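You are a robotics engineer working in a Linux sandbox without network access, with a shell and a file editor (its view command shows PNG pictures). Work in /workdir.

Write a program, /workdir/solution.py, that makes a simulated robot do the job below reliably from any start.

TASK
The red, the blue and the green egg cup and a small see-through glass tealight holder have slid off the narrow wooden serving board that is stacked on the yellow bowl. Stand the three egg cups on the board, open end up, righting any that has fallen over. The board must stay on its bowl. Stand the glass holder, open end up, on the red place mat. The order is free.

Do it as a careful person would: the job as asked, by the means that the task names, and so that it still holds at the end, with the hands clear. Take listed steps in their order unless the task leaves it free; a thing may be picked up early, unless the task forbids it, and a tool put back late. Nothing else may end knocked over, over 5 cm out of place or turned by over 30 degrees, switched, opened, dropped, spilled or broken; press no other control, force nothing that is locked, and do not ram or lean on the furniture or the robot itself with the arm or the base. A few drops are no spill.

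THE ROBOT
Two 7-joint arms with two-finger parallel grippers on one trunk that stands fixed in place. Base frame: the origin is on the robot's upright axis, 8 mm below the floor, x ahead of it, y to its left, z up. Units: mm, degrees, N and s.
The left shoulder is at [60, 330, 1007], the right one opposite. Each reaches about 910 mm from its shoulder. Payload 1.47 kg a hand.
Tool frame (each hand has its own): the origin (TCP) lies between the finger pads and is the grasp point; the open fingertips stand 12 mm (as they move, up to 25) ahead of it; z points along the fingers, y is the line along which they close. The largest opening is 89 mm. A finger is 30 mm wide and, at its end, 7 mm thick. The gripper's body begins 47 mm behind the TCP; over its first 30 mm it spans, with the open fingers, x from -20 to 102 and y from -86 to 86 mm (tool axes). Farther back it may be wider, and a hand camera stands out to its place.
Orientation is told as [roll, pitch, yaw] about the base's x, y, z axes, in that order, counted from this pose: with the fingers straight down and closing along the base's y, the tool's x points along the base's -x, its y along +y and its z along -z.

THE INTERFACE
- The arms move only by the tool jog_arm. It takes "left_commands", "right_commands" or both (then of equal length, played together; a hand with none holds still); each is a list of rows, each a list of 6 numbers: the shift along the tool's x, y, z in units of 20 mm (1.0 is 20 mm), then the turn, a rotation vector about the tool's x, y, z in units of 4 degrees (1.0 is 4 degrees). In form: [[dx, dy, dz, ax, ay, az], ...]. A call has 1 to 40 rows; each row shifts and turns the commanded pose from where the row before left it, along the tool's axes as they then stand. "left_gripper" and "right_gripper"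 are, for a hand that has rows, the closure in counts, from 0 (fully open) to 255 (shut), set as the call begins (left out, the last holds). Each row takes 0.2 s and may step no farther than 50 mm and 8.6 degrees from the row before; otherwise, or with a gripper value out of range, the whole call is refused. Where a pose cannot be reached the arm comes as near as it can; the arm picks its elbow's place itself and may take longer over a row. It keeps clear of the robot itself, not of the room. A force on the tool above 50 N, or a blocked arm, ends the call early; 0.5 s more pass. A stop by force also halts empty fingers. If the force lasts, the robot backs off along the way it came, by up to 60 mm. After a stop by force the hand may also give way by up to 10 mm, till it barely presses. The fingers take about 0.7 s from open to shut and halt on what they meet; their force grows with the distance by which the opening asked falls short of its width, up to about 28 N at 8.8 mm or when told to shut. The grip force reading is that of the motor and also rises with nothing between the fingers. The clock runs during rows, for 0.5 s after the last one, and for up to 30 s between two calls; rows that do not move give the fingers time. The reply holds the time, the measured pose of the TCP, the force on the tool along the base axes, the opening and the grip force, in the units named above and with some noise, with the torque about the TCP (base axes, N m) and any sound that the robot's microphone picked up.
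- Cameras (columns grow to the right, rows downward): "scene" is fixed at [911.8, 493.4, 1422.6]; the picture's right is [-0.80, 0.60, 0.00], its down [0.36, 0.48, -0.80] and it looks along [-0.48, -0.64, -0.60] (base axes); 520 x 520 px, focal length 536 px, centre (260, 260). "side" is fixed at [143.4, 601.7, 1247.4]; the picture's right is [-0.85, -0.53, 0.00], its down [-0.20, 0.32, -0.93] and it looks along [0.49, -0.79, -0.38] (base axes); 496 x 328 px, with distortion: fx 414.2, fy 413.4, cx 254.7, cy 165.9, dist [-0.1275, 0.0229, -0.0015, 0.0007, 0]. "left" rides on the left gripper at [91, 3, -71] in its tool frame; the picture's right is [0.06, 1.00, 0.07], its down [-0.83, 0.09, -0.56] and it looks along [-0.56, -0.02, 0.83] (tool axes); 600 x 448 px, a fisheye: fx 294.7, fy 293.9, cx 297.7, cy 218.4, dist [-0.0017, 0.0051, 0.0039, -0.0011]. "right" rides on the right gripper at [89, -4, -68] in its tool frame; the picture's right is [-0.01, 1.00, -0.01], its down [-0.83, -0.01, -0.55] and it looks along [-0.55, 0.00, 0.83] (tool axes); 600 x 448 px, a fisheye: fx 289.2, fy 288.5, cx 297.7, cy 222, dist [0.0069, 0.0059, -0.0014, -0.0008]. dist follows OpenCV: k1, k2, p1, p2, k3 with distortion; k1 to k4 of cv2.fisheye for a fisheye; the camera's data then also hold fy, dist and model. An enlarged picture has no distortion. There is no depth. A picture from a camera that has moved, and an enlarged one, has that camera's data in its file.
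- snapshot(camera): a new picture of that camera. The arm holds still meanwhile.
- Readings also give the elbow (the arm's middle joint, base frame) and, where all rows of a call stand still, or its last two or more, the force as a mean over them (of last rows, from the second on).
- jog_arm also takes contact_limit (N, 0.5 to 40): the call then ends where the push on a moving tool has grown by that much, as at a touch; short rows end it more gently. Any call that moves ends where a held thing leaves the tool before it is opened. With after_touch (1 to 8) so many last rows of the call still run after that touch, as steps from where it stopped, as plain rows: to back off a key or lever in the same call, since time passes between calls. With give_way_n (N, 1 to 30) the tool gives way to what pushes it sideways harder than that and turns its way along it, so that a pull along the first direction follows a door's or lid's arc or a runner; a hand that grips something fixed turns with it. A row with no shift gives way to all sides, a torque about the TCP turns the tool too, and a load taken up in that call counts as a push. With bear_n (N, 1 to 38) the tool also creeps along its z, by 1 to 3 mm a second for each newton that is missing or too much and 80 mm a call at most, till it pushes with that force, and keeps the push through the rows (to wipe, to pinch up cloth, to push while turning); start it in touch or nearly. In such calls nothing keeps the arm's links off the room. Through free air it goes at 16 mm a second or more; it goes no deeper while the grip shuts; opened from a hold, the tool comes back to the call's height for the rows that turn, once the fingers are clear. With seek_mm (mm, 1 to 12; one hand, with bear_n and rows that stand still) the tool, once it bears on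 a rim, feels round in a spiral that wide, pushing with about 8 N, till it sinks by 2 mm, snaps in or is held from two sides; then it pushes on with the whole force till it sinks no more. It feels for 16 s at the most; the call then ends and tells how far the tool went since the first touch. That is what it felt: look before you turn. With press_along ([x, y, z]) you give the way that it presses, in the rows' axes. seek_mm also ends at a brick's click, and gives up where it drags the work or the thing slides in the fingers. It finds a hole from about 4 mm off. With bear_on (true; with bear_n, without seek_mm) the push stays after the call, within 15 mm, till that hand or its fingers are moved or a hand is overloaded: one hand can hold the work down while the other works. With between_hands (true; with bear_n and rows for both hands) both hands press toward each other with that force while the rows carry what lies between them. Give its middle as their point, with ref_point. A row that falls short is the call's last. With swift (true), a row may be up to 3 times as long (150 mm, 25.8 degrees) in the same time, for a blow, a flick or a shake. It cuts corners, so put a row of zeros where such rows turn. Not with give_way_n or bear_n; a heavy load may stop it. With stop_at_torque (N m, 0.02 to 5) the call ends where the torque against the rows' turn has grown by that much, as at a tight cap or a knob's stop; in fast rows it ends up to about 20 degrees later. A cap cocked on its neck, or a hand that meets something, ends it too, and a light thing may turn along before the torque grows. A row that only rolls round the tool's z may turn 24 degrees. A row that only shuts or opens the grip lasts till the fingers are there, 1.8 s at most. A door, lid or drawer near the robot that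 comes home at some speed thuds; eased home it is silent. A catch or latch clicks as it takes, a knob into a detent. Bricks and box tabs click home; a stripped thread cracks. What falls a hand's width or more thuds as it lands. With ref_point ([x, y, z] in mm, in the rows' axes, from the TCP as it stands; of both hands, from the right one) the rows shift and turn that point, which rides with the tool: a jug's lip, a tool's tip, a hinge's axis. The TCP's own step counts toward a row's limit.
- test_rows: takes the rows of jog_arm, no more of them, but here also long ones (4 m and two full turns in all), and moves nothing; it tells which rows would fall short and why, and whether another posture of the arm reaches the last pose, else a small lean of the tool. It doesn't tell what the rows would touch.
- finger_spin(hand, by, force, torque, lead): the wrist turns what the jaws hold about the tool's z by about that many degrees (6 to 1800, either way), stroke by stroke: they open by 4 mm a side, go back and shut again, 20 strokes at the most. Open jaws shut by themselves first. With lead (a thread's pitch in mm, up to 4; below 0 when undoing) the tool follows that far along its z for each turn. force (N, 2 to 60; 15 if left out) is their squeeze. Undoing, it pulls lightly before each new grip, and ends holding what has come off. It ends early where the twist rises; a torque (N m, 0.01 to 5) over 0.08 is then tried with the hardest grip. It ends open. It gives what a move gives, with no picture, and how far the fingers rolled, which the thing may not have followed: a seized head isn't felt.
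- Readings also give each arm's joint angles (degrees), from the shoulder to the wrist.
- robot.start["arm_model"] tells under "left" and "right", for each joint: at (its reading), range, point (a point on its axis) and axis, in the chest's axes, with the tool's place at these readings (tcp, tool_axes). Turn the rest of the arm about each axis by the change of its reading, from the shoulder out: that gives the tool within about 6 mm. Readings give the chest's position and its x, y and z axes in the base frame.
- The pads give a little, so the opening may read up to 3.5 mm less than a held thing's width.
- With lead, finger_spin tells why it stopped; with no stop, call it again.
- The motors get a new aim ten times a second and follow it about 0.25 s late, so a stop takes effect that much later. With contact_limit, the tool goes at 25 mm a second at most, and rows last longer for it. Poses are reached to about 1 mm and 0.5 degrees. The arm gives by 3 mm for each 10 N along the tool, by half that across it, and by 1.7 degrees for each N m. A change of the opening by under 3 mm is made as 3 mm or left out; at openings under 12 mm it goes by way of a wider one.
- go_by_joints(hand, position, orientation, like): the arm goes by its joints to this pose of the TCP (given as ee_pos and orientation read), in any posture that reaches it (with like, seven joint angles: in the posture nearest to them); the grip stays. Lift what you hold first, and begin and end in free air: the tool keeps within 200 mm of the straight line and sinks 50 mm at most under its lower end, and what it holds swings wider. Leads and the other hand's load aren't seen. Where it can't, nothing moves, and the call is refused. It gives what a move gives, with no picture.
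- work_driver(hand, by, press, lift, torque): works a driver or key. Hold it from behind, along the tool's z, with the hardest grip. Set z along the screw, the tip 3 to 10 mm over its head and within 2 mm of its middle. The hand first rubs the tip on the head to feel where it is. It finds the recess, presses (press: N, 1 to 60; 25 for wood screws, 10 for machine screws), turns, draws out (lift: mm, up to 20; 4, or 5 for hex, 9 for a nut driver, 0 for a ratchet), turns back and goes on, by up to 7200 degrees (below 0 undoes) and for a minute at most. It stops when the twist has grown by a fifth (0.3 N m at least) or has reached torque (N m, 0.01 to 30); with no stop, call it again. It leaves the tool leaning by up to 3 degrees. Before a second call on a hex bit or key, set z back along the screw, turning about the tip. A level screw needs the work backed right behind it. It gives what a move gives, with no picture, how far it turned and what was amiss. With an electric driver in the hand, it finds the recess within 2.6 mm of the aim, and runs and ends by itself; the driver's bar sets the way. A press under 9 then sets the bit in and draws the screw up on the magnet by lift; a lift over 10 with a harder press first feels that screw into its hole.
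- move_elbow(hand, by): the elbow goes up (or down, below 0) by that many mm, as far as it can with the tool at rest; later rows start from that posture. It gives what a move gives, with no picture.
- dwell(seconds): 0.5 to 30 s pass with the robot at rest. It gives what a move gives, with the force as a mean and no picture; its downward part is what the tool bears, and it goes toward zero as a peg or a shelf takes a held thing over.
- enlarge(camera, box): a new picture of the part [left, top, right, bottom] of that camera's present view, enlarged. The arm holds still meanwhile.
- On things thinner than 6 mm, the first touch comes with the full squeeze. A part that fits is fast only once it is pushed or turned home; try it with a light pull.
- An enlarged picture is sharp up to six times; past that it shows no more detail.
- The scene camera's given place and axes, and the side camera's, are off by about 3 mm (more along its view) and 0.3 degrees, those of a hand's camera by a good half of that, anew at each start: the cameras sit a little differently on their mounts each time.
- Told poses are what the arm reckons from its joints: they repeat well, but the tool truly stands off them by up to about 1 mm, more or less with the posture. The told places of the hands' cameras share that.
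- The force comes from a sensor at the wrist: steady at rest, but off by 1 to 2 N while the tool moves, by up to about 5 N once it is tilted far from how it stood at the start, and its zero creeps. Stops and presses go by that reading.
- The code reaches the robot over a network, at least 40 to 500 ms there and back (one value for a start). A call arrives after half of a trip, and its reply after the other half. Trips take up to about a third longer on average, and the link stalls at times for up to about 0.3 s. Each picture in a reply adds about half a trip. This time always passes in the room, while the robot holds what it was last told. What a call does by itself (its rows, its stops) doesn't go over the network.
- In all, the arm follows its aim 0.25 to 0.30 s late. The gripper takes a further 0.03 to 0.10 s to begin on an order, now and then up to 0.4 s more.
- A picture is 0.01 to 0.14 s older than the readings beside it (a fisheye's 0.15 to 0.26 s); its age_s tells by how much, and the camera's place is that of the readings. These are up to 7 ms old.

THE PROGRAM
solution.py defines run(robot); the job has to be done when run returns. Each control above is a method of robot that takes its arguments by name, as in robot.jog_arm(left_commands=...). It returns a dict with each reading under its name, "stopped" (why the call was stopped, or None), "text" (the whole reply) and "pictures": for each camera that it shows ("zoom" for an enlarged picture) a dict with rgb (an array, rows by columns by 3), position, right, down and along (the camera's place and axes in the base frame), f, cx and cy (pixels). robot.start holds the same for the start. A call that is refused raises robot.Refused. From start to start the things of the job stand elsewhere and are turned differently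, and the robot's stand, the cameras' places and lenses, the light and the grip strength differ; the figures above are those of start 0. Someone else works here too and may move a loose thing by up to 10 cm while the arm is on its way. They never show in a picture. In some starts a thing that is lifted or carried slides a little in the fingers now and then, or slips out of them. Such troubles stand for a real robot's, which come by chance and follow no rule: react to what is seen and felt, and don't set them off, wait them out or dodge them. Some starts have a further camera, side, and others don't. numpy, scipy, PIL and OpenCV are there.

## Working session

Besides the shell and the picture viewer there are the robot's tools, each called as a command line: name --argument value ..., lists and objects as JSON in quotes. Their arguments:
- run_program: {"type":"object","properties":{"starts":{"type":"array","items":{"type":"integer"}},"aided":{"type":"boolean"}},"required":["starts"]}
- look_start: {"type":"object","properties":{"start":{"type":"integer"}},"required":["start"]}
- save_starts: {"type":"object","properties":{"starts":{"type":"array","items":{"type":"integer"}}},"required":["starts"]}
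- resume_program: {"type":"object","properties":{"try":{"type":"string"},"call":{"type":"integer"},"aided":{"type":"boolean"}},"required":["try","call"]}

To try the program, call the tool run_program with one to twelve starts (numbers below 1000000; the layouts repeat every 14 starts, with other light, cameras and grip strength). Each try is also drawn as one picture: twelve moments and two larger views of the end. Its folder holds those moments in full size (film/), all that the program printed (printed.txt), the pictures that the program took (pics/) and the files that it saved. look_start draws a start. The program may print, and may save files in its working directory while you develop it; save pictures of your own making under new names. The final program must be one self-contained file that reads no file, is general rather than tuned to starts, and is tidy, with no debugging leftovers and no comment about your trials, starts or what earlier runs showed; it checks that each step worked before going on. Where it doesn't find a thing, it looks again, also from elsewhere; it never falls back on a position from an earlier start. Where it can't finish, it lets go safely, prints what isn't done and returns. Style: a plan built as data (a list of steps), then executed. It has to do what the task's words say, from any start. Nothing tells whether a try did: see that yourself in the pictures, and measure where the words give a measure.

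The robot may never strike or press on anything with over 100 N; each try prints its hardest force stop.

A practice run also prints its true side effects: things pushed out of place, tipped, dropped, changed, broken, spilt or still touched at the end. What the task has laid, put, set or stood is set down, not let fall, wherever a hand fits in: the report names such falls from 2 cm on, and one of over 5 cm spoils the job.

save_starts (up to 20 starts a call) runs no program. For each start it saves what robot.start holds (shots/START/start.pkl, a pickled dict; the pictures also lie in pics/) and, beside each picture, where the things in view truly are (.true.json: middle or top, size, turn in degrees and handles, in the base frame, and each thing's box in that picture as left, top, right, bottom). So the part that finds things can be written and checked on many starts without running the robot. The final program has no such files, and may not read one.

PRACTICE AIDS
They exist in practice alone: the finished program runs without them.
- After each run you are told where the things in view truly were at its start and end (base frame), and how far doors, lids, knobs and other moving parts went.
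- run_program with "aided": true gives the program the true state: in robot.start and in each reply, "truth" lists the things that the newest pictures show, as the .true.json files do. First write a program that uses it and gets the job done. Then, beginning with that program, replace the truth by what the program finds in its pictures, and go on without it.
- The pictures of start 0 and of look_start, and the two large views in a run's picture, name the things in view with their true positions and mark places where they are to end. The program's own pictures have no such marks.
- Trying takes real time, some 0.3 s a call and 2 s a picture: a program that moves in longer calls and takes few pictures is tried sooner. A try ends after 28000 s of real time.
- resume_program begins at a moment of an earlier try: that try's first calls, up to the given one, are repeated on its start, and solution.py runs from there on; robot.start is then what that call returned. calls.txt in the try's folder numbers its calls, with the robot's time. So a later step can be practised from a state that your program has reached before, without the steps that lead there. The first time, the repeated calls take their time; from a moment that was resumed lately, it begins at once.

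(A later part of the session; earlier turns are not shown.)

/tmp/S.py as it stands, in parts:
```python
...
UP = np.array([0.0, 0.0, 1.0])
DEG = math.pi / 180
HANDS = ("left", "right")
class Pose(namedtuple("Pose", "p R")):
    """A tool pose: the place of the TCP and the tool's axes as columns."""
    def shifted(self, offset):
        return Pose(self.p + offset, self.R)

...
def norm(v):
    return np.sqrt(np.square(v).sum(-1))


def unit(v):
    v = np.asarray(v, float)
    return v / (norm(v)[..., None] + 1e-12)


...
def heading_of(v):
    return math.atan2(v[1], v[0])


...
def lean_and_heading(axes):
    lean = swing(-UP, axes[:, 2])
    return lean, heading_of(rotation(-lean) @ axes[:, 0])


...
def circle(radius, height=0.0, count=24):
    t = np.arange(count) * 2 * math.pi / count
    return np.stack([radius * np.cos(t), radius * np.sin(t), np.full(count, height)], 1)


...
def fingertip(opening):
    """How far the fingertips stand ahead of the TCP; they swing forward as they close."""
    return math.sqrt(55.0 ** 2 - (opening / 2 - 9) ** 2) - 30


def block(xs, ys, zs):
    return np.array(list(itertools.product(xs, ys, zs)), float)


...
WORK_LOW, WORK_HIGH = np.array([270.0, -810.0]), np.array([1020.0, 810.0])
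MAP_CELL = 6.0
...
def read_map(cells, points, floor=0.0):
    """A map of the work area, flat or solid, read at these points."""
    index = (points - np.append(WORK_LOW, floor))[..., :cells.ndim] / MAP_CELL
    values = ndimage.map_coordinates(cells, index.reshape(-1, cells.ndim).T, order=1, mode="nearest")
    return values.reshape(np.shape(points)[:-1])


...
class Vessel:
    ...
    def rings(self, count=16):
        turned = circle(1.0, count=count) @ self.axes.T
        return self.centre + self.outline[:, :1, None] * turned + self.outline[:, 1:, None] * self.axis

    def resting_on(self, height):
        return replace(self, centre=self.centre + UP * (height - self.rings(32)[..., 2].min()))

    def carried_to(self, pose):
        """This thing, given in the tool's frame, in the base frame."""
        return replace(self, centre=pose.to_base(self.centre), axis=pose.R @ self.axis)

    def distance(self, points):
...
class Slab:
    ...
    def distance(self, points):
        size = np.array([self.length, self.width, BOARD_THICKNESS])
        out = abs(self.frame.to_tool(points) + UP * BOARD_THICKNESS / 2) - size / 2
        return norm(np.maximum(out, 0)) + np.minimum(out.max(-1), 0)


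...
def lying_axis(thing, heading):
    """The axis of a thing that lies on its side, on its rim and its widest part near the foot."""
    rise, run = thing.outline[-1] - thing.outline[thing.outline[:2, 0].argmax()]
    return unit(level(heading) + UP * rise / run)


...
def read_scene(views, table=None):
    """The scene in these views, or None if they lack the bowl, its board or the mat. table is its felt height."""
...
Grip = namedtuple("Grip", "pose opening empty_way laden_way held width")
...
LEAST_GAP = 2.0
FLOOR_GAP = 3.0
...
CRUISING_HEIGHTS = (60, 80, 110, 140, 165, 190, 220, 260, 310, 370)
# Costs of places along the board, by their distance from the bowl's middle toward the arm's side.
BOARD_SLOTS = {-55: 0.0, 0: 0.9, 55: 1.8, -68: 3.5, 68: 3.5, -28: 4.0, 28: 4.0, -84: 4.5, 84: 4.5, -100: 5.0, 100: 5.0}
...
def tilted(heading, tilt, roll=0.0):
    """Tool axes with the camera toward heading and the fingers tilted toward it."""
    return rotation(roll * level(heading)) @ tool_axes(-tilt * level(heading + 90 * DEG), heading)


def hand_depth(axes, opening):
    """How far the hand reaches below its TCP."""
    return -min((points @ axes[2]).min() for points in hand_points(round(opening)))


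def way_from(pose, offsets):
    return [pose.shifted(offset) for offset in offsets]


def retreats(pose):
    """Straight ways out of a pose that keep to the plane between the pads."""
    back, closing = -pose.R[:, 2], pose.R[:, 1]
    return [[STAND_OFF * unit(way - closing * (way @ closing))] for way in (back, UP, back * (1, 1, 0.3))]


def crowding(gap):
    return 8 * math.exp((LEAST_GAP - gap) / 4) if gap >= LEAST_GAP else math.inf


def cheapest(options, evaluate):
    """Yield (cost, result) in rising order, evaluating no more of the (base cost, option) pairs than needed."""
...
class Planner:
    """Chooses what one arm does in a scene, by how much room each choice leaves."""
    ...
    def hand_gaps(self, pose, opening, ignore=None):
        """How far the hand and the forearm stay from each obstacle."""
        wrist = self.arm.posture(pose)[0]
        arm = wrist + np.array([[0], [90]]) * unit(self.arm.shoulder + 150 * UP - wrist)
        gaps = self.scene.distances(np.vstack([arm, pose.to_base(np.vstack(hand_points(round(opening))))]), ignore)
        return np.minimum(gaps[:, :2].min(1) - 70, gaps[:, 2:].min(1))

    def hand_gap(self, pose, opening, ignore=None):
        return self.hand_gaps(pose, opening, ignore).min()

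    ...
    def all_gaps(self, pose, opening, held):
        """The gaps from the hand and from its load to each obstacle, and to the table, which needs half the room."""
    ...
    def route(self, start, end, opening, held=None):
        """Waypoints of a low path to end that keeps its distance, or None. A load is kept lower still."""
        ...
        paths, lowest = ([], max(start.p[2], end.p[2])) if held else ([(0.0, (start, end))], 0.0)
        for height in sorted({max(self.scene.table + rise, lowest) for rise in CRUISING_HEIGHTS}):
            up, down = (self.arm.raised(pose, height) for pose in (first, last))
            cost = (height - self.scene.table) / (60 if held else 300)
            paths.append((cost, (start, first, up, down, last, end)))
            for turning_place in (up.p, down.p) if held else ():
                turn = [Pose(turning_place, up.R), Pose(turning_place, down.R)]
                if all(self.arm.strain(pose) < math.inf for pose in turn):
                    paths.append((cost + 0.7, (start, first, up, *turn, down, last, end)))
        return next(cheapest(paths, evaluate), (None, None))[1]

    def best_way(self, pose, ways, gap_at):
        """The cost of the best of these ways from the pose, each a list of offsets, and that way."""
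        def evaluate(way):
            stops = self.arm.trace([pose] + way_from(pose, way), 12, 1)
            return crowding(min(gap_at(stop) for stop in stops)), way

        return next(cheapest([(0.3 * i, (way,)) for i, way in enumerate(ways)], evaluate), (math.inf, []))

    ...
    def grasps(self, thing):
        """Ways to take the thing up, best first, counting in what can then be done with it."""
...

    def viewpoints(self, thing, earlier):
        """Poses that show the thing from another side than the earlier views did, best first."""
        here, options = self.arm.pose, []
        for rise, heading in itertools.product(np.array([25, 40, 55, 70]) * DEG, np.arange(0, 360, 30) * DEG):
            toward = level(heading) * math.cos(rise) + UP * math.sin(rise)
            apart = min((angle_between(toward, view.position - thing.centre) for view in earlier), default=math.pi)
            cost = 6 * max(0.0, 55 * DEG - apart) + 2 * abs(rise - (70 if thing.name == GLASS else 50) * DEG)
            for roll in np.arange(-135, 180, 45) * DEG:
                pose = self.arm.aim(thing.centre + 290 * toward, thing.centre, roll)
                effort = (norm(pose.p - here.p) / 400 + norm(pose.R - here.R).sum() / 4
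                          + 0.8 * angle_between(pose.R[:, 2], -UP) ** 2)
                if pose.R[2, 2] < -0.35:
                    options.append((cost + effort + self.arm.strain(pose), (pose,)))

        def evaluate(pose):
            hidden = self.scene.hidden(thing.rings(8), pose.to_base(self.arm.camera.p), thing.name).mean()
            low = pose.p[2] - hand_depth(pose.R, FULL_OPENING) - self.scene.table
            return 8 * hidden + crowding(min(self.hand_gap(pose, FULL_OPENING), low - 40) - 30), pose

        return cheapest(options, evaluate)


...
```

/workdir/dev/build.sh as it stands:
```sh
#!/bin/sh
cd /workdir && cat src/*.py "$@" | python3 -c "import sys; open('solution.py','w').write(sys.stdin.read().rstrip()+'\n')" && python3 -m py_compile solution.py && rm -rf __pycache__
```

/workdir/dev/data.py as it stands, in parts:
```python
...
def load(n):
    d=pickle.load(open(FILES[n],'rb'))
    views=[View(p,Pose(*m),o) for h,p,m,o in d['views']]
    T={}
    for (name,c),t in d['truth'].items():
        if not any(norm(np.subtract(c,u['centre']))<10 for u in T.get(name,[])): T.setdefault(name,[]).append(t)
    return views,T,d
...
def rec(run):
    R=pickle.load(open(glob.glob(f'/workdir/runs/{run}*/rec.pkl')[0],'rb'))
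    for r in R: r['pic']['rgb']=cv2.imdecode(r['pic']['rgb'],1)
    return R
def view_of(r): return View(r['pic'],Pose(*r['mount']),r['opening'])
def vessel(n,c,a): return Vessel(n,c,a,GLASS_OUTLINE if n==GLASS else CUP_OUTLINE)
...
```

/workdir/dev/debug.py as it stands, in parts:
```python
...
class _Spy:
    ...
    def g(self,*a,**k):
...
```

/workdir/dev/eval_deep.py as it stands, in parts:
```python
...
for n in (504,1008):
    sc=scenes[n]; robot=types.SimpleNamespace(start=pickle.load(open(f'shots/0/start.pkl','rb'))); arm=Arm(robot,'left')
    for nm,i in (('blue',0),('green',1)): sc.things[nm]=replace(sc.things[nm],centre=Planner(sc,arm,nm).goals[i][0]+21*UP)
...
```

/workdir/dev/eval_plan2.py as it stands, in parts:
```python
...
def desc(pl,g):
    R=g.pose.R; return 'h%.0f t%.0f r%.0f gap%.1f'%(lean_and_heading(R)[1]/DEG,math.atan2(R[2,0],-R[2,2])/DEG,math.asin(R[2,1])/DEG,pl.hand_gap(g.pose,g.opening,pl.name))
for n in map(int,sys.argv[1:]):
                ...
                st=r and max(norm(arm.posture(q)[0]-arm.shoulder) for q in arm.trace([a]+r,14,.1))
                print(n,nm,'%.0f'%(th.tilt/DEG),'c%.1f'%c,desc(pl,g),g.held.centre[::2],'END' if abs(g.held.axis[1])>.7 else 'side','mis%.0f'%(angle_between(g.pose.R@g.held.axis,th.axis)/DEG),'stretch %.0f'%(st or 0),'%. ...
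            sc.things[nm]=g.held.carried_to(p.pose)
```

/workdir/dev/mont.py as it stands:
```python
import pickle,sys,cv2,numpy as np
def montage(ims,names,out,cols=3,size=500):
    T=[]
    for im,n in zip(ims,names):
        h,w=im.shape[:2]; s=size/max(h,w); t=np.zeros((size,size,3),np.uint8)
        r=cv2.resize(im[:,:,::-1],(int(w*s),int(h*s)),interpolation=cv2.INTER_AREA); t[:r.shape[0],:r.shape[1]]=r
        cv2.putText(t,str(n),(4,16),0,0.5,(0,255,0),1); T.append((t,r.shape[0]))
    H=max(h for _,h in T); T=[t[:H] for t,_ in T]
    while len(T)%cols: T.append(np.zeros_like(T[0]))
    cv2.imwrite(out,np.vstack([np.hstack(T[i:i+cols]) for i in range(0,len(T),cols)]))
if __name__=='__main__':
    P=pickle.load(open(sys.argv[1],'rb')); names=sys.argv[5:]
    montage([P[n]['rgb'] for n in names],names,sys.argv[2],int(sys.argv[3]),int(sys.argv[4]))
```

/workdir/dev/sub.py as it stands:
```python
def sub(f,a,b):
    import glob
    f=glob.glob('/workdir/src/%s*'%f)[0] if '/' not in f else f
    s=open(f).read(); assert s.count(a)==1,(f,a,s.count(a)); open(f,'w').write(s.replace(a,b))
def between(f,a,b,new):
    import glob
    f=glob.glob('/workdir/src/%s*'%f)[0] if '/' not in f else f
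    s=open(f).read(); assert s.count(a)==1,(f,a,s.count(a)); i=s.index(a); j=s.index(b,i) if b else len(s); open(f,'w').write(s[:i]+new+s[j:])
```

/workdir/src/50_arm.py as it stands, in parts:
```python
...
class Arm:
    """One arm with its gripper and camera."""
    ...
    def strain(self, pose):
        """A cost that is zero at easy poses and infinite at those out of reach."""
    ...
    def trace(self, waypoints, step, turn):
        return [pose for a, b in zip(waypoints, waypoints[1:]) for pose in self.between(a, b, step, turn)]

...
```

run_program --starts '[714,728,742,756,725,739,726]' --aided true

```text
start 714: the program ran to its end; ended at 969 s after 357 calls; force stops 0; side effects: none; picture: runs/035_start714/film.png
truly, at the start (base frame, mm): egg cup middle [666.0, 156.0, 778.0], turned 135.0 degrees; serving board middle [643.0, -43.0, 841.0], turned 101.0 degrees; egg cup middle [552.0, 132.0, 778.0], turned 146.0 degrees; egg cup middle [724.0, 39.0, 777.0], turned 51.0 degrees; tealight holder middle [536.0, -168.0, 787.0], turned -99.0 degrees; place mat middle [658.0, -461.0, 759.0], its own corners [[495.0, -235.0, 759.0], [488.0, -682.0, 759.0], [821.0, -687.0, 759.0], [828.0, -240.0, 759.0]], 100% lying open; enamel bowl middle [645.0, -44.0, 798.0], turned -82.0 degrees
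truly, at the end (base frame, mm): egg cup middle [654.0, -95.0, 865.0], turned 165.0 degrees; serving board middle [643.0, -43.0, 841.0], turned 101.0 degrees; egg cup middle [645.0, -38.0, 865.0], turned 77.0 degrees; egg cup middle [735.0, -33.0, 777.0], turned -1.0 degrees; tealight holder middle [643.0, -467.0, 788.0], turned -133.0 degrees; place mat middle [658.0, -461.0, 759.0], its own corners [[495.0, -235.0, 759.0], [488.0, -682.0, 759.0], [821.0, -687.0, 759.0], [828.0, -240.0, 759.0]], 100% lying open
truly, parts that move: coffee mill crank turns from 0 (shut) to 360 (open) degrees: -0 at the start, -0 to -0 on the way, -0 at the end; coffee mill drawer slides from 0 (shut) to 85 (open) mm: 0 at the start, 0 to 0 on the way, 0 at the end; lighter button slides from 0 (shut) to 5 (open) mm: -0 at the start, -0 to -0 on the way, -0 at the end
Setback: the blue one is not where it was expected.
Setback: the left arm stopped in row 7 (left hand): the held thing left the tool.
Setback: the right arm finds no clear way.
Setback: the right arm finds no clear way.
Setback: the right arm finds no clear way.
Setback: the right arm finds no clear way.
Setback: the left arm finds no clear way.
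Setback: the right arm finds no clear way.
Setback: the right arm finds no clear way.
Setback: the left arm finds no clear way.
Setback: the right arm finds no clear way.
Not done: the red egg cup does not stand on the board.

start 728: the program ran to its end; ended at 366 s after 151 calls; force stops 0; side effects: none; picture: runs/035_start728/film.png
truly, at the start (base frame, mm): egg cup middle [666.0, 156.0, 778.0], turned 135.0 degrees; serving board middle [643.0, -43.0, 841.0], turned 101.0 degrees; egg cup middle [552.0, 132.0, 778.0], turned 146.0 degrees; egg cup middle [724.0, 39.0, 777.0], turned 51.0 degrees; tealight holder middle [536.0, -168.0, 787.0], turned -99.0 degrees; place mat middle [658.0, -461.0, 759.0], its own corners [[495.0, -235.0, 759.0], [488.0, -682.0, 759.0], [821.0, -687.0, 759.0], [828.0, -240.0, 759.0]], 100% lying open; enamel bowl middle [645.0, -44.0, 798.0], turned -82.0 degrees
truly, at the end (base frame, mm): egg cup middle [644.0, -42.0, 865.0], turned 150.0 degrees; serving board middle [643.0, -43.0, 841.0], turned 101.0 degrees; egg cup middle [654.0, -95.0, 865.0], turned 130.0 degrees; egg cup middle [636.0, 11.0, 865.0], turned 48.0 degrees; tealight holder middle [640.0, -475.0, 788.0], turned -126.0 degrees; place mat middle [658.0, -461.0, 759.0], its own corners [[495.0, -235.0, 759.0], [488.0, -682.0, 759.0], [821.0, -687.0, 759.0], [828.0, -240.0, 759.0]], 100% lying open
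truly, parts that move: coffee mill crank turns from 0 (shut) to 360 (open) degrees: -0 at the start, -0 to -0 on the way, -0 at the end; coffee mill drawer slides from 0 (shut) to 85 (open) mm: 0 at the start, 0 to 0 on the way, 0 at the end; lighter button slides from 0 (shut) to 5 (open) mm: -0 at the start, -0 to -0 on the way, -0 at the end

start 742: the program ran to its end; ended at 474 s after 196 calls; force stops 0; side effects: none; picture: runs/035_start742/film.png
truly, at the start (base frame, mm): egg cup middle [666.0, 156.0, 778.0], turned 135.0 degrees; serving board middle [643.0, -43.0, 841.0], turned 101.0 degrees; egg cup middle [552.0, 132.0, 778.0], turned 146.0 degrees; egg cup middle [724.0, 39.0, 777.0], turned 51.0 degrees; tealight holder middle [536.0, -168.0, 787.0], turned -99.0 degrees; place mat middle [658.0, -461.0, 759.0], its own corners [[495.0, -235.0, 759.0], [488.0, -682.0, 759.0], [821.0, -687.0, 759.0], [828.0, -240.0, 759.0]], 100% lying open; enamel bowl middle [645.0, -44.0, 798.0], turned -82.0 degrees
truly, at the end (base frame, mm): egg cup middle [640.0, -39.0, 865.0], turned 137.0 degrees; serving board middle [643.0, -43.0, 841.0], turned 101.0 degrees; egg cup middle [663.0, -125.0, 865.0], turned 127.0 degrees; egg cup middle [632.0, 10.0, 865.0], turned 4.0 degrees; tealight holder middle [642.0, -474.0, 788.0], turned -134.0 degrees; place mat middle [658.0, -461.0, 759.0], its own corners [[495.0, -235.0, 759.0], [488.0, -682.0, 759.0], [821.0, -687.0, 759.0], [828.0, -240.0, 759.0]], 100% lying open
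truly, parts that move: coffee mill crank turns from 0 (shut) to 360 (open) degrees: -0 at the start, -0 to -0 on the way, -0 at the end; coffee mill drawer slides from 0 (shut) to 85 (open) mm: 0 at the start, 0 to 0 on the way, 0 at the end; lighter button slides from 0 (shut) to 5 (open) mm: -0 at the start, -0 to -0 on the way, -0 at the end
Setback: the blue one has moved on the board.

start 756: the program ran to its end; ended at 344 s after 150 calls; force stops 0; side effects: none; picture: runs/035_start756/film.png
truly, at the start (base frame, mm): egg cup middle [666.0, 156.0, 778.0], turned 135.0 degrees; serving board middle [643.0, -43.0, 841.0], turned 101.0 degrees; egg cup middle [552.0, 132.0, 778.0], turned 146.0 degrees; egg cup middle [724.0, 39.0, 777.0], turned 51.0 degrees; tealight holder middle [536.0, -168.0, 787.0], turned -99.0 degrees; place mat middle [658.0, -461.0, 759.0], its own corners [[495.0, -235.0, 759.0], [488.0, -682.0, 759.0], [821.0, -687.0, 759.0], [828.0, -240.0, 759.0]], 100% lying open
truly, at the end (base frame, mm): egg cup middle [643.0, -40.0, 865.0], turned 150.0 degrees; serving board middle [643.0, -43.0, 841.0], turned 101.0 degrees; egg cup middle [652.0, -94.0, 865.0], turned 123.0 degrees; egg cup middle [636.0, 11.0, 865.0], turned 18.0 degrees; tealight holder middle [644.0, -474.0, 788.0], turned -130.0 degrees; place mat middle [658.0, -461.0, 759.0], its own corners [[495.0, -235.0, 759.0], [488.0, -682.0, 759.0], [821.0, -687.0, 759.0], [828.0, -240.0, 759.0]], 100% lying open
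truly, parts that move: coffee mill crank turns from 0 (shut) to 360 (open) degrees: -0 at the start, -0 to -0 on the way, -0 at the end; coffee mill drawer slides from 0 (shut) to 85 (open) mm: 0 at the start, 0 to 0 on the way, 0 at the end; lighter button slides from 0 (shut) to 5 (open) mm: -0 at the start, -0 to -0 on the way, -0 at the end

start 725: the program ran to its end; ended at 428 s after 176 calls; force stops 0; side effects: none; picture: runs/035_start725/film.png
truly, at the start (base frame, mm): egg cup middle [541.0, 294.0, 779.0], turned 116.0 degrees; serving board middle [677.0, 12.0, 842.0], turned 90.0 degrees; egg cup middle [538.0, 145.0, 779.0], turned -164.0 degrees; egg cup middle [645.0, 112.0, 778.0], turned 131.0 degrees; tealight holder middle [566.0, -132.0, 788.0], turned -90.0 degrees; place mat middle [693.0, -416.0, 759.0], its own corners [[519.0, -198.0, 760.0], [534.0, -645.0, 760.0], [867.0, -633.0, 760.0], [852.0, -186.0, 760.0]], 100% lying open; enamel bowl middle [674.0, 14.0, 799.0], turned -89.0 degrees
truly, at the end (base frame, mm): egg cup middle [676.0, -40.0, 866.0], turned 82.0 degrees; serving board middle [677.0, 12.0, 842.0], turned 90.0 degrees; egg cup middle [676.0, 15.0, 866.0], turned 140.0 degrees; egg cup middle [677.0, 68.0, 866.0], turned -171.0 degrees; tealight holder middle [673.0, -409.0, 789.0], turned -119.0 degrees; place mat middle [693.0, -416.0, 759.0], its own corners [[519.0, -198.0, 760.0], [534.0, -645.0, 760.0], [867.0, -633.0, 760.0], [852.0, -186.0, 760.0]], 100% lying open; gas lighter middle [782.0, 333.0, 770.0], turned -47.0 degrees; lighter button middle [756.0, 361.0, 784.0], slid to -0.0 (shut 0.0, open 5.0)
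truly, parts that move: coffee mill crank turns from 0 (shut) to 360 (open) degrees: -0 at the start, -0 to -0 on the way, -0 at the end; coffee mill drawer slides from 0 (shut) to 85 (open) mm: 0 at the start, 0 to 0 on the way, 0 at the end; lighter button slides from 0 (shut) to 5 (open) mm: -0 at the start, -0 to -0 on the way, -0 at the end; kitchen scale tare button slides from 0 (shut) to 2 (open) mm: -0 at the start, -0 to -0 on the way, -0 at the end
Setback: the glass one is not where it was expected.

start 739: the program ran to its end; ended at 546 s after 211 calls; force stops 0; side effects: none; picture: runs/035_start739/film.png
truly, at the start (base frame, mm): egg cup middle [541.0, 294.0, 779.0], turned 116.0 degrees; serving board middle [677.0, 12.0, 842.0], turned 90.0 degrees; egg cup middle [538.0, 145.0, 779.0], turned -164.0 degrees; egg cup middle [645.0, 112.0, 778.0], turned 131.0 degrees; tealight holder middle [566.0, -132.0, 788.0], turned -90.0 degrees; place mat middle [693.0, -416.0, 759.0], its own corners [[519.0, -198.0, 760.0], [534.0, -645.0, 760.0], [867.0, -633.0, 760.0], [852.0, -186.0, 760.0]], 100% lying open; enamel bowl middle [674.0, 14.0, 799.0], turned -89.0 degrees
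truly, at the end (base frame, mm): egg cup middle [677.0, -41.0, 866.0], turned 81.0 degrees; serving board middle [677.0, 12.0, 842.0], turned 90.0 degrees; egg cup middle [678.0, 18.0, 866.0], turned 127.0 degrees; egg cup middle [679.0, 73.0, 866.0], turned 97.0 degrees; tealight holder middle [671.0, -406.0, 789.0], turned -162.0 degrees; place mat middle [693.0, -416.0, 759.0], its own corners [[519.0, -198.0, 760.0], [534.0, -645.0, 760.0], [867.0, -633.0, 760.0], [852.0, -186.0, 760.0]], 100% lying open
truly, parts that move: coffee mill crank turns from 0 (shut) to 360 (open) degrees: -0 at the start, -0 to -0 on the way, -0 at the end; coffee mill drawer slides from 0 (shut) to 85 (open) mm: 0 at the start, 0 to 0 on the way, 0 at the end; lighter button slides from 0 (shut) to 5 (open) mm: -0 at the start, -0 to -0 on the way, -0 at the end; kitchen scale tare button slides from 0 (shut) to 2 (open) mm: -0 at the start, -0 to -0 on the way, -0 at the end
Setback: the glass one is not where it was expected.
Setback: the left arm stopped in row 4 (left hand): the held thing left the tool.

start 726: the program ran to its end; ended at 371 s after 150 calls; force stops 0; side effects: none; picture: runs/035_start726/film.png
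truly, at the start (base frame, mm): egg cup middle [603.0, 423.0, 778.0], turned 136.0 degrees; serving board middle [601.0, -28.0, 841.0], turned -100.0 degrees; egg cup middle [484.0, 247.0, 778.0], turned 31.0 degrees; egg cup middle [618.0, 69.0, 778.0], turned 77.0 degrees; tealight holder middle [457.0, -41.0, 786.0], turned 168.0 degrees; place mat middle [624.0, -436.0, 758.0], its own corners [[447.0, -220.0, 758.0], [468.0, -667.0, 758.0], [800.0, -651.0, 758.0], [780.0, -205.0, 758.0]], 100% lying open; coffee mill crank middle [790.0, 53.0, 941.0], turned to -0.0 degrees (shut 0.0, open 360.0); enamel bowl middle [596.0, -31.0, 797.0], turned -99.0 degrees
truly, at the end (base frame, mm): egg cup middle [598.0, -30.0, 865.0], turned 28.0 degrees; serving board middle [601.0, -28.0, 841.0], turned -100.0 degrees; egg cup middle [591.0, -86.0, 865.0], turned 1.0 degrees; egg cup middle [608.0, 22.0, 865.0], turned 119.0 degrees; tealight holder middle [626.0, -461.0, 787.0], turned 119.0 degrees; place mat middle [624.0, -436.0, 758.0], its own corners [[447.0, -220.0, 758.0], [468.0, -667.0, 758.0], [800.0, -651.0, 758.0], [780.0, -205.0, 758.0]], 100% lying open; lighter button middle [758.0, 371.0, 782.0], slid to -0.0 (shut 0.0, open 5.0)
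truly, parts that move: coffee mill crank turns from 0 (shut) to 360 (open) degrees: -0 at the start, -0 to -0 on the way, -0 at the end; coffee mill drawer slides from 0 (shut) to 85 (open) mm: 0 at the start, 0 to 0 on the way, 0 at the end; lighter button slides from 0 (shut) to 5 (open) mm: -0 at the start, -0 to -0 on the way, -0 at the end; kitchen scale tare button slides from 0 (shut) to 2 (open) mm: -0 at the start, -0 to -0 on the way, -0 at the end
```

```bash
cd /workdir; sed -n '/pick red/,$p' runs/035_start714/log.txt | head -24 | cut -c1-200; for s in 728 742 756 725 739; do echo == $s; sed -n '/pick red/,$p' runs/035_start$s/log.txt | grep -E "^    p\[|gripped|SETBACK|short|load|stop" | head -4 | cut -c1-170; done; grep -B4 -A3 "SETBACK.*left the tool" runs/035_start739/log.txt | cut -c1-200
```

```text
#121 t324 pick red
    p[735.5  51.9 795.2] h50 t-10 r12 w41+19 held[-12.0   0.0  20.0] [0.0 1.0 0.0] gap7.2 top310 cpu2
    at [727.9  38.6 778.0] tilt86 err [ 3.9 -0.4  1.0] tilt 88
    gripped 40.7 [0.5, 0.0, 2.1] [-1.0, 66.7, 40.1, 55.5, -26.0, 59.0, 77.5]
    load [-13.0   0.0  20.4] [0.0 1.0 0.0] tilt78 err [ 2.0  2.3 -2.1] tilt 77
    opening 40.7
#128 t348 put red
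    p[647.4 257.2 799.8] h-79 t0 r0 w41+19 held[-13.0   0.0  20.4] [0.0 1.0 0.0] gap50.2 top140 cpu0
   #130 stop: stopped in row 7 (left hand): the held thing left the tool; the commanded pose is now the  [735.0, 92.9, 895.6] [0.0, -0.1, 0.2] 27.8
  SETBACK the left arm stopped in row 7 (left hand): the held thing left the tool [735.0  92.9 895.6] 27.8 [-6.2, 57.5, 43.7, 56.4, -24.0, 68.1, 75.4]
    release dz 100.1
#132 t356 survey
    table 758.1 board [647.5 -43.9 844.7] 100.7 | red [738 -34 779] 86 | blue [649 -40 866] 0 | green [658 -96 866] 0 | glass [ 645 -469  789] 0 cpu19
#149 t383 inspect red
    at [734.8 -33.4 778.1] tilt86 err [-0.2 -0.4  1.1] tilt 86
#155 t415 pick red
  SETBACK the right arm finds no clear way [705.4  16.9 966.9] 87.7 [30.8, 38.6, 1.2, 70.2, -18.1, 51.1, 6.1]
#155 t415 survey
    table 758.1 board [647.3 -43.6 844.7] 100.5 | red [738 -33 779] 86 | blue [649 -40 866] 0 | green [656 -96 866] 0 | glass [ 644 -468  789] 0 cpu19
#172 t449 inspect red
    at [735.2 -33.6 778.2] tilt86 err [ 0.2 -0.6  1.2] tilt 86
#178 t480 pick red
  SETBACK the right arm finds no clear way [704.5  17.4 965.3] 87.7 [52.4, 42.7, -32.2, 70.2, 9.8, 50.5, -7.8]
#178 t480 survey
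== 728
    p[733.9  55.1 795.4] h49 t-10 r12 w41+19 held[-12.0   0.0  20.0] [0.0 1.0 0.0] gap9.1 top310 cpu2
    gripped 40.9 [0.7, -1.0, 2.5] [9.8, 60.2, 16.4, 57.8, -0.3, 55.7, 66.4]
    load [-13.1   0.0  19.8] [0.0 1.0 0.0] tilt78 err [ 1.2  2.1 -0.2] tilt 77
    p[656.8 290.8 799.3] h26 t0 r0 w41+19 held[-13.1   0.0  19.8] [0.0 1.0 0.0] gap77.8 top88 cpu0
== 742
    p[725.6  45.5 796.3] h49 t-20 r12 w42+19 held[ 0.0  0.0 20.0] [0.0 1.0 0.0] gap9.4 top140 cpu1
    gripped 40.5 [0.6, -0.5, 2.3] [12.3, 63.6, 9.2, 50.4, 16.4, 64.3, 58.3]
    load [ 0.8  0.0 20.2] [0.0 1.0 0.0] tilt78 err [-0.7 -0.9 -0.7] tilt 77
    p[644.2 269.6 799.5] h26 t0 r0 w42+19 held[ 0.8  0.0 20.2] [0.0 1.0 0.0] gap92.1 top89 cpu0
== 756
    p[726.8  46.9 796.8] h50 t-20 r12 w42+19 held[ 0.0  0.0 20.0] [0.0 1.0 0.0] gap8.1 top140 cpu2
    gripped 40.8 [0.8, 0.6, 3.0] [15.0, 63.3, 2.9, 50.4, 22.7, 64.7, 56.4]
    load [-0.9  0.0 21.4] [0.0 1.0 0.0] tilt78 err [ 1.3  0.0 -1.6] tilt 79
    p[645.2 269.1 801.1] h-79 t0 r0 w42+19 held[-0.9  0.0 21.4] [0.0 1.0 0.0] gap60.6 top90 cpu0
== 725
    p[633.9 127.8 785.4] h-59 t65 r-0 w42+19 held[ 2.0  0.0 20.0] [ 0.0  1.0 -0.0] gap7.1 top54 cpu5
    gripped 42.0 [-0.7, 1.2, 1.3] [10.1, 36.0, -3.7, 115.6, 112.0, 52.3, -149.7]
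    load [ 4.3  0.0 18.5] [0.0 1.0 0.0] tilt90 err [-0.4  0.6  1.2] tilt 90
    p[628.9 289.2 798.7] h-75 t0 r0 w42+19 held[ 4.3  0.0 18.5] [0.0 1.0 0.0] gap30.4 top140 cpu1
== 739
    p[636.1 127.0 784.5] h-59 t69 r0 w43+19 held[ 2.0  0.0 20.0] [ 0.0  1.0 -0.0] gap8.2 top49 cpu5
    gripped 41.5 [0.3, 0.3, 2.1] [-7.4, 38.6, 14.6, 114.9, 110.1, 47.8, -156.4]
    load [-1.1  0.0 21.9] [0.0 1.0 0.0] tilt90 err [ 0.1 -0.8  2.6] tilt 90
    p[645.3 284.0 802.5] h-75 t0 r0 w43+19 held[-1.1  0.0 21.9] [0.0 1.0 0.0] gap26.0 top140 cpu0
    opening 42.8
#149 t399 put red
    p[681.7  78.6 885.8] h75 t-34 r-0 w44+19 held[ 3.1  0.0 21.5] [-0.6  0.0 -0.8] gap15.5 top181 cpu0
   #151 stop: stopped in row 4 (left hand): the held thing left the tool; the commanded pose is now the  [627.3, 283.2, 896.3] [-0.7, 0.1, -0.7] 30.0
  SETBACK the left arm stopped in row 4 (left hand): the held thing left the tool [627.3 283.2 896.3] 30.0 [77.5, 41.7, -79.9, 137.4, -38.9, -21.4, 79.0]
    release dz 105.3
#153 t408 survey
    table 758.5 board [679.1  14.1 845.1] 89.9 | red [596 240 779] 86 | blue [680  18 866] 0 | green [679 -39 866] 0 | glass [ 673 -405  789] 0 cpu17
```

```bash
cd /workdir && rm -rf /tmp/src_v4 && cp -r src /tmp/src_v4; PYTHONPATH=dev python3 - <<'E'
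from sub import *
sub('60','''                    paths.append((cost + 0.7, (start, first, up, *turn, down, last, end)))
''','''                    paths.append((cost + 0.7, (start, first, up, *turn, down, last, end)))
            for bend in way_from(up, BENDS) if held and height == lowest else ():
                extra = norm(bend.p - up.p) + norm(down.p - bend.p) - norm(down.p - up.p)
                if read_map(self.scene.top, bend.p) > 50 and self.arm.strain(bend) < math.inf:
                    paths.append((cost + 0.25 + extra / 300, (start, first, up, bend, down, last, end)))
''')
sub('60','''# Costs of places along the board''','''BENDS = np.vstack([circle(90.0, count=12), circle(170.0, count=16)])  # for a load to go round things, not over them
# Costs of places along the board''')
sub('60','''    def viewpoints(self''','''    def nudges(self, thing):
        """Ways to push the thing toward more room with shut fingers, best first; the push is the laden way."""
        scene, options = self.scene, []
        body = thing.rings().reshape(-1, 3)

        def room(offset):
            column = thing.centre + offset + np.arange(0, 120, 15)[:, None] * UP
            return min(scene.distance(column, self.name).min(), read_map(scene.top, column[0]) - 40, 80.0)

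        for push, length in itertools.product(circle(1.0), (25, 45, 70)):
            squeezed = scene.distance(body + 12 * push, self.name).min() < min(scene.distance(body, self.name).min(), 3)
            gain = room(length * push) - room(0)
            if squeezed or gain < 3:
                continue
            behind = thing.centre + push * (((body - thing.centre) @ push).min() - 24)
            for heading, tilt in itertools.product(np.arange(0, 360, 15) * DEG, np.array([0, 25, 45, 65]) * DEG):
                axes = tilted(heading, tilt)
                pose = Pose(behind - (fingertip(0) - 5) * axes[:, 2], axes)
                pose = pose.shifted(UP * (scene.table + hand_depth(axes, 0) + 2 * FLOOR_GAP - pose.p[2]))
                stroke = (length + 12) * push
                options.append((self.arm.strain(pose) + self.arm.strain(pose.shifted(stroke)) - gain / 8,
                                (pose, stroke)))

        def evaluate(pose, stroke):
            cost = crowding(min(self.hand_gap(pose, 0), self.hand_gap(pose.shifted(stroke), 0, self.name)))
            if cost == math.inf:
                return cost, None
            push_cost, push = self.best_way(pose, [[stroke]], lambda stop: self.hand_gap(stop, 0, self.name))
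            cost, way = self.best_way(pose, retreats(pose), lambda stop: self.hand_gap(stop, 0))
            return cost + push_cost, Grip(pose, 0.0, way, push, None, 0.0)

        return cheapest(options, evaluate)

    def viewpoints(self''')
E
cat > dev/eval_nudge.py <<'E'
import sys,os; sys.path.insert(0,'dev')
from data import *
np.set_printoptions(precision=0,suppress=True,linewidth=200,floatmode='fixed')
if not os.path.exists('/tmp/sc714.pkl'):
    R=rec('035_start714'); V=[r for r in R if r['step']==('survey',)][-8:]
    sc=read_scene([view_of(r) for r in V],V[0]['scene'][0]); c,a=V[0]['things']['red']; sc.things['red']=vessel('red',c,a)
    pickle.dump(sc,open('/tmp/sc714.pkl','wb'))
robot=types.SimpleNamespace(start=pickle.load(open('shots/0/start.pkl','rb'))); arms=[Arm(robot,h) for h in HANDS]
def desc(pl,g):
    R=g.pose.R; return 'h%.0f t%.0f r%.0f gap%.1f'%(lean_and_heading(R)[1]/DEG,math.atan2(R[2,0],-R[2,2])/DEG,math.asin(R[2,1])/DEG,pl.hand_gap(g.pose,g.opening,pl.name))
sc=pickle.load(open('/tmp/sc714.pkl','rb')); base=sc.things['red']
for spec in sys.argv[1:]:
    th=base
    if spec!='-':
        x,y,h=map(float,spec.split(',')); th=replace(base,centre=np.array([x,y,0.]),axis=lying_axis(base,h*DEG)).resting_on(sc.table)
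    for k in range(4):
        sc.things['red']=th; print('cup',th.centre,'h%.0f'%(heading_of(th.axis)/DEG),'gap %.0f'%sc.distance(th.rings().reshape(-1,3),'red').min()); done=False; best=None
        for arm in sorted(arms,key=lambda a:norm(a.shoulder-th.centre)):
            pl=Planner(sc,arm,'red'); t=time.time(); c,g=next(pl.grasps(th),(None,None))
            if g: print('  ',arm.hand,'grasp c%.1f'%c,desc(pl,g),'%.0fs'%(time.time()-t)); done=True; break
            t1=time.time(); c,g=next(pl.nudges(th),(None,None))
            print('  ',arm.hand,'no grasp %.0fs;'%(t1-t),g and 'nudge c%.1f %s %s end gap %.1f'%(c,desc(pl,g),g.laden_way[0],pl.hand_gap(g.pose.shifted(g.laden_way[0]),0,'red')),'%.0fs'%(time.time()-t1),flush=True)
            best=best or g
        if done or not best: break
        s=best.laden_way[0]; th=replace(th,centre=th.centre+s-12*unit(s))
E
timeout 560 python3 dev/eval_nudge.py - 790,7,0 790,-40,90
```

```text
cup [735. -33. 778.] h-75 gap -4
   right no grasp 4s; None 5s
   left no grasp 4s; None 5s
cup [790.   7. 779.] h0 gap 1
   left no grasp 2s; None 2s
   right no grasp 2s; None 1s
cup [790. -40. 779.] h90 gap 2
   right grasp c25.2 h-2 t20 r-12 gap3.1 3s
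```

```bash
cd /workdir && python3 - <<'E'
import sys; sys.path.insert(0,'dev')
from data import *
sc=pickle.load(open('/tmp/sc714.pkl','rb')); R=rec('035_start714')
k=8; im=cv2.applyColorMap(np.uint8(np.clip(sc.clutter,0,255)),cv2.COLORMAP_JET); im[sc.clutter==0]=(230,230,230)
im=cv2.resize(im,None,fx=k,fy=k,interpolation=cv2.INTER_NEAREST)
px=lambda P:np.int32(((np.atleast_2d(P)[:,:2]-WORK_LOW)/MAP_CELL+.5)*k)[:,::-1].copy()
cv2.polylines(im,[cv2.convexHull(px(sc.board.corners))],True,(0,100,160),2)
for t in (sc.bowl,sc.things['red']):
    for r in t.rings(): cv2.polylines(im,[px(r)],True,(0,0,0),1)
im=im[350:1000,720:1370][::-1,::-1,::-1].copy()
V=[r for r in R if r['step']==('survey',)][-8:]; Z=[r for r in R if r['step']==('inspect','red')][-2:]
sceneim=cv2.imread(sorted(glob.glob('runs/035_start714/film/*.png'))[-1])[:,:,::-1]
montage([im,V[1]['pic']['rgb'],sceneim[200:,200:].copy()],['map','survey','scene'],'view/a.png',3,450)
E
```

```text
(no output)
```

View /workdir/view/a.png

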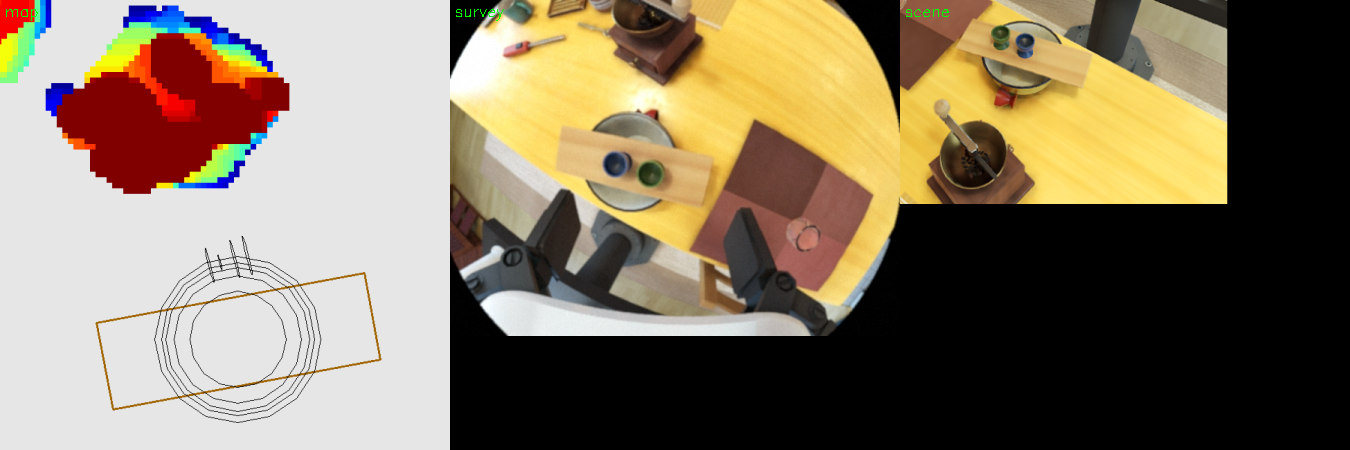

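```bash
cd /workdir && PYTHONPATH=dev python3 - <<'E'
from sub import *
between('60','''    def nudges(self, thing):''','''    def viewpoints(self''','''    def nudges(self, thing):
        """Ways to push the thing toward more room with shut fingers, best first; the push is the laden way."""
        scene, options = self.scene, []
        body = thing.rings().reshape(-1, 3)
        tightest = min(scene.distance(body, self.name).min(), 5) - 2
        turns = [tilted(*angles * DEG) for angles in block(range(0, 360, 15), (-25, 0, 25, 45, 65), (0, -30, 30))]
        tips = [Pose((hand_depth(axes, 0) + 2 * FLOOR_GAP) * UP - (fingertip(0) - 5) * axes[:, 2] * (1, 1, 0), axes)
                for axes in turns if hand_depth(axes, 0) + fingertip(0) * axes[2, 2] < thing.radius - FLOOR_GAP]

        def room(offset):
            column = thing.centre + offset + np.arange(0, 120, 15)[:, None] * UP
            return min(scene.distance(column, self.name).min(), read_map(scene.top, column[0]) - 40, 80.0)

        for push, length, aside in itertools.product(circle(1.0), (30, 60), (0, -12, 12)):
            gain = room(length * push) - room(0)
            if gain > 3 and scene.distance(body + 12 * push, self.name).min() > tightest:
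                behind = thing.centre + push * (((body - thing.centre) @ push).min() - 24) + aside * np.cross(UP, push)
                stroke = (length + 12) * push
                for tip in tips:
                    pose = tip.shifted(np.append(behind[:2], scene.table))
                    options.append((self.arm.strain(pose.shifted(stroke)) + (abs(aside) - gain) / 8, (pose, stroke)))

        def evaluate(pose, stroke):
            if self.hand_gap(pose.shifted(stroke), 0, self.name) < LEAST_GAP or self.arm.strain(pose) == math.inf:
                return math.inf, None
            push_cost, push = self.best_way(pose, [[stroke]], lambda stop: self.hand_gap(stop, 0, self.name))
            cost, way = self.best_way(pose, retreats(pose), lambda stop: self.hand_gap(stop, 0))
            return max(cost, crowding(self.hand_gap(pose, 0))) + push_cost, Grip(pose, 0.0, way, push, None, 0.0)

        return cheapest(options, evaluate)

''')
E
timeout 570 python3 dev/eval_nudge.py - 790,7,0 733,-10,100 730,-70,70
```

```text
cup [735. -33. 778.] h-75 gap -4
   right no grasp 4s; None 21s
   left no grasp 3s; None 21s
cup [790.   7. 779.] h0 gap 1
   left no grasp 2s; nudge c12.3 h-60 t65 r0 gap3.9 [-11. -41.   0.] end gap 2.6 10s
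   right no grasp 2s; None 9s
cup [782. -22. 779.] h0 gap 8
   right no grasp 3s; nudge c8.9 h-15 t-0 r-30 gap7.0 [-11.  41.   0.] end gap 3.9 4s
   left no grasp 2s; None 3s
cup [774.   7. 779.] h0 gap 16
   left no grasp 2s; None 3s
   right no grasp 2s; None 2s
cup [733. -10. 779.] h100 gap -1
   right no grasp 4s; None 22s
   left no grasp 5s; nudge c3.1 h-124 t65 r-30 gap18.2 [ 21. -36.   0.] end gap 9.7 25s
cup [748. -36. 779.] h100 gap 5
   right no grasp 4s; None 25s
   left no grasp 5s; None 25s
cup [730. -70. 779.] h70 gap -6
   right no grasp 10s; None 25s
   left no grasp 3s; None 21s
```

```bash
cd /workdir && cat > /tmp/diag.py <<'E'
import sys,os; sys.path.insert(0,'/workdir/dev')
from data import *
np.set_printoptions(precision=0,suppress=True,linewidth=200,floatmode='fixed')
robot=types.SimpleNamespace(start=pickle.load(open('shots/0/start.pkl','rb'))); arms=[Arm(robot,h) for h in HANDS]
sc=pickle.load(open('/tmp/sc714.pkl','rb')); th=sc.things['red']
# best gap for shut fingertips at places along the lane, over all hand turns
turns=[(a,tilted(*a*DEG)) for a in block(range(0,360,15),(-45,-25,0,25,45,55,65),(0,-20,20,-40,40))]
for arm in arms:
    pl=Planner(sc,arm,'red')
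    for tip in ((742,-85),(745,-55),(748,-30),(745,-5),(742,20)):
        rows=[]
        for a,axes in turns:
            d=hand_depth(axes,0)
            if d+fingertip(0)*axes[2,2]>22: continue
            pose=Pose(np.append(tip,sc.table+d+5)-(fingertip(0)-5)*axes[:,2]*(1,1,0),axes)
            if arm.strain(pose)<math.inf: g=pl.hand_gaps(pose,0,'red'); rows.append((g.min(),a,g[:3]))
        rows.sort(key=lambda r:-r[0]); print(arm.hand,tip,len(rows),'n>2:',sum(r[0]>2 for r in rows),*['%s %s'%r[1:] for r in rows[:3]])
E
python3 /tmp/diag.py
```

```text
left (742, -85) 169 n>2: 0 [330.  25. -40.] [ -3.  -3. -15.] [330.  25. -20.] [ 28.  -3. -17.] [330.  25.   0.] [ 56.  -3. -18.]
left (745, -55) 187 n>2: 0 [ 60. -45. -40.] [-3.  6. -7.] [ 45. -25. -40.] [ -3.   1. -11.] [330.  25. -40.] [ -3.  -0. -12.]
left (748, -30) 207 n>2: 1 [240.  45.  40.] [ 6. 11.  5.] [255.  55.  40.] [18. -1. -0.] [ 45. -25. -40.] [-3.  6.  1.]
left (745, -5) 227 n>2: 9 [240.  45.  40.] [11. 13. 14.] [270.  65.   0.] [ 9. 14.  6.] [ 75. -45. -20.] [ 6.  7. 11.]
left (742, 20) 245 n>2: 18 [240.  45.  40.] [17. 15. 23.] [255.  55.  40.] [22. 13. 22.] [285.  65. -20.] [13. 14. 20.]
right (742, -85) 272 n>2: 0 [ 0.  0. 40.] [60.  0.  5.] [330. -25.  40.] [73. -0. 14.] [ 0.  0. 20.] [36.  1. -1.]
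right (745, -55) 260 n>2: 0 [300. -45.  40.] [57. -2.  4.] [315. -25.  40.] [56. -2. -1.] [ 0.  0. 40.] [36. -1. -3.]
right (748, -30) 245 n>2: 0 [ 0.  0. 40.] [16. -1. -5.] [300. -45.  40.] [49. -1. -6.] [315. -25.  40.] [44. -3. -9.]
right (745, -5) 233 n>2: 0 [ 0.  0. 40.] [-1.  1. -8.] [45. 25. 20.] [ -3.  -3. -13.] [  0.  25. -20.] [  4.  -3. -13.]
right (742, 20) 222 n>2: 0 [ 90. -25. -40.] [56. -3. -4.] [ 60.   0. -40.] [53. -3. -4.] [ 15.  25. -20.] [18. -3. -9.]
```

```bash
cd /workdir; PYTHONPATH=dev python3 - <<'E'
from sub import *
between('60','''    def nudges(self, thing):''','''    def viewpoints(self''','')
sub('/workdir/dev/eval_plan2.py',"""'%.0fs'%t,flush=True)""","""'%.0fs'%t,end=' | ')
                t=time.time(); a=g.pose.shifted(g.laden_way[-1]); r=pl.route(a,p.pose.shifted(p.laden_way[-1]),g.width,g.held); t=time.time()-t; tr=arm.trace([a]+r,10,.1)
                foot=lambda q:g.held.carried_to(q).rings()[...,2].min()-sc.table
                print('foot %.0f..%.0f'%(foot(a),max(map(foot,tr))),'gap %.0f..%.0f'%(pl.all_gaps(a,g.width,g.held)[:-1].min(),min(pl.all_gaps(q,g.width,g.held)[:-1].min() for q in tr)),len(r),'%.1fs'%t,flush=True)""")
E
python3 dev/eval_plan2.py 504 1008 501 1061 502 1006 500 505
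```

```text
504 red 86 c16.8 h49 t-10 r12 gap8.3 [-12.  20.] END mis8 stretch 630 2s | foot 27..49 gap 15..17 3 0.2s
504 red 90 c4.8 h-64 t-20 r0 gap45.3 [-12.  16.] side mis0 stretch 591 4s | foot 30..146 gap 48..19 2 0.1s
1008 red 86 c16.4 h49 t-20 r12 gap9.9 [ 0. 20.] END mis8 stretch 634 2s | foot 27..49 gap 11..13 3 0.1s
1008 red 90 c4.8 h-64 t-20 r-0 gap37.7 [-12.  16.] side mis0 stretch 594 4s | foot 30..146 gap 40..19 2 0.1s
501 red 86 c16.7 h-59 t69 r0 gap7.4 [-2. 18.] END mis4 stretch 500 5s | foot 22..57 gap 21..22 3 0.3s
501 red 90 c5.3 h15 t52 r0 gap51.9 [ 4. 22.] side mis0 stretch 422 5s | foot 30..150 gap 57..18 2 0.2s
1061 red 86 c16.6 h-60 t69 r0 gap7.5 [-2. 18.] END mis4 stretch 498 5s | foot 22..57 gap 21..21 3 0.2s
1061 red 90 c5.2 h-0 t52 r0 gap69.9 [ 4. 22.] side mis0 stretch 422 2s | foot 30..149 gap 73..18 2 0.1s
502 red 180 c22.2 h-100 t69 r0 gap5.3 [ 0. 14.] side mis0 stretch 554 4s | foot 7..54 gap 20..23 3 0.7s
502 red 87 c5.2 h20 t52 r0 gap87.3 [ 2. 22.] side mis0 stretch 358 4s | foot 30..149 gap 95..19 2 0.2s
1006 red 180 c22.2 h-100 t69 r0 gap5.3 [ 0. 14.] side mis0 stretch 554 4s | foot 7..54 gap 27..30 3 0.7s
1006 red 87 c4.8 h65 t-20 r0 gap103.7 [-12.  18.] side mis0 stretch 501 5s | foot 30..148 gap 116..19 2 0.1s
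500 red 86 c5.0 h88 t-20 r-0 gap38.3 [-12.  18.] side mis0 stretch 594 4s | foot 30..148 gap 20..18 3 0.1s
505 red 86 c5.2 h119 t-28 r-0 gap35.4 [-10.  20.] side mis0 stretch 475 3s | foot 30..148 gap 32..19 2 0.1s
```

```bash
cd /workdir && dev/build.sh && cp solution.py /tmp/solution_v5.py && rm -rf /tmp/src_v5 && cp -r src /tmp/src_v5; diff /tmp/solution_v3.py solution.py | grep -c '^[<>]'; awk 'length>120' solution.py; grep -n -i -E "truth|debug|pickle|open\(|nudge" solution.py; python3 - <<'E'
import ast,re,collections
s=open('/workdir/solution.py').read(); t=ast.parse(s); words=collections.Counter(re.findall(r'\w+',s))
names=[n.name for n in ast.walk(t) if isinstance(n,(ast.FunctionDef,ast.ClassDef))]+[x.id for n in t.body if isinstance(n,ast.Assign) for x in ast.walk(n.targets[0]) if isinstance(x,ast.Name)]+[a.asname or a.name for n in t.body if isinstance(n,(ast.Import,ast.ImportFrom)) for a in n.names]
print('unused:',[n for n in names if words[n]<2])
E
```

```text
28
unused: []
```

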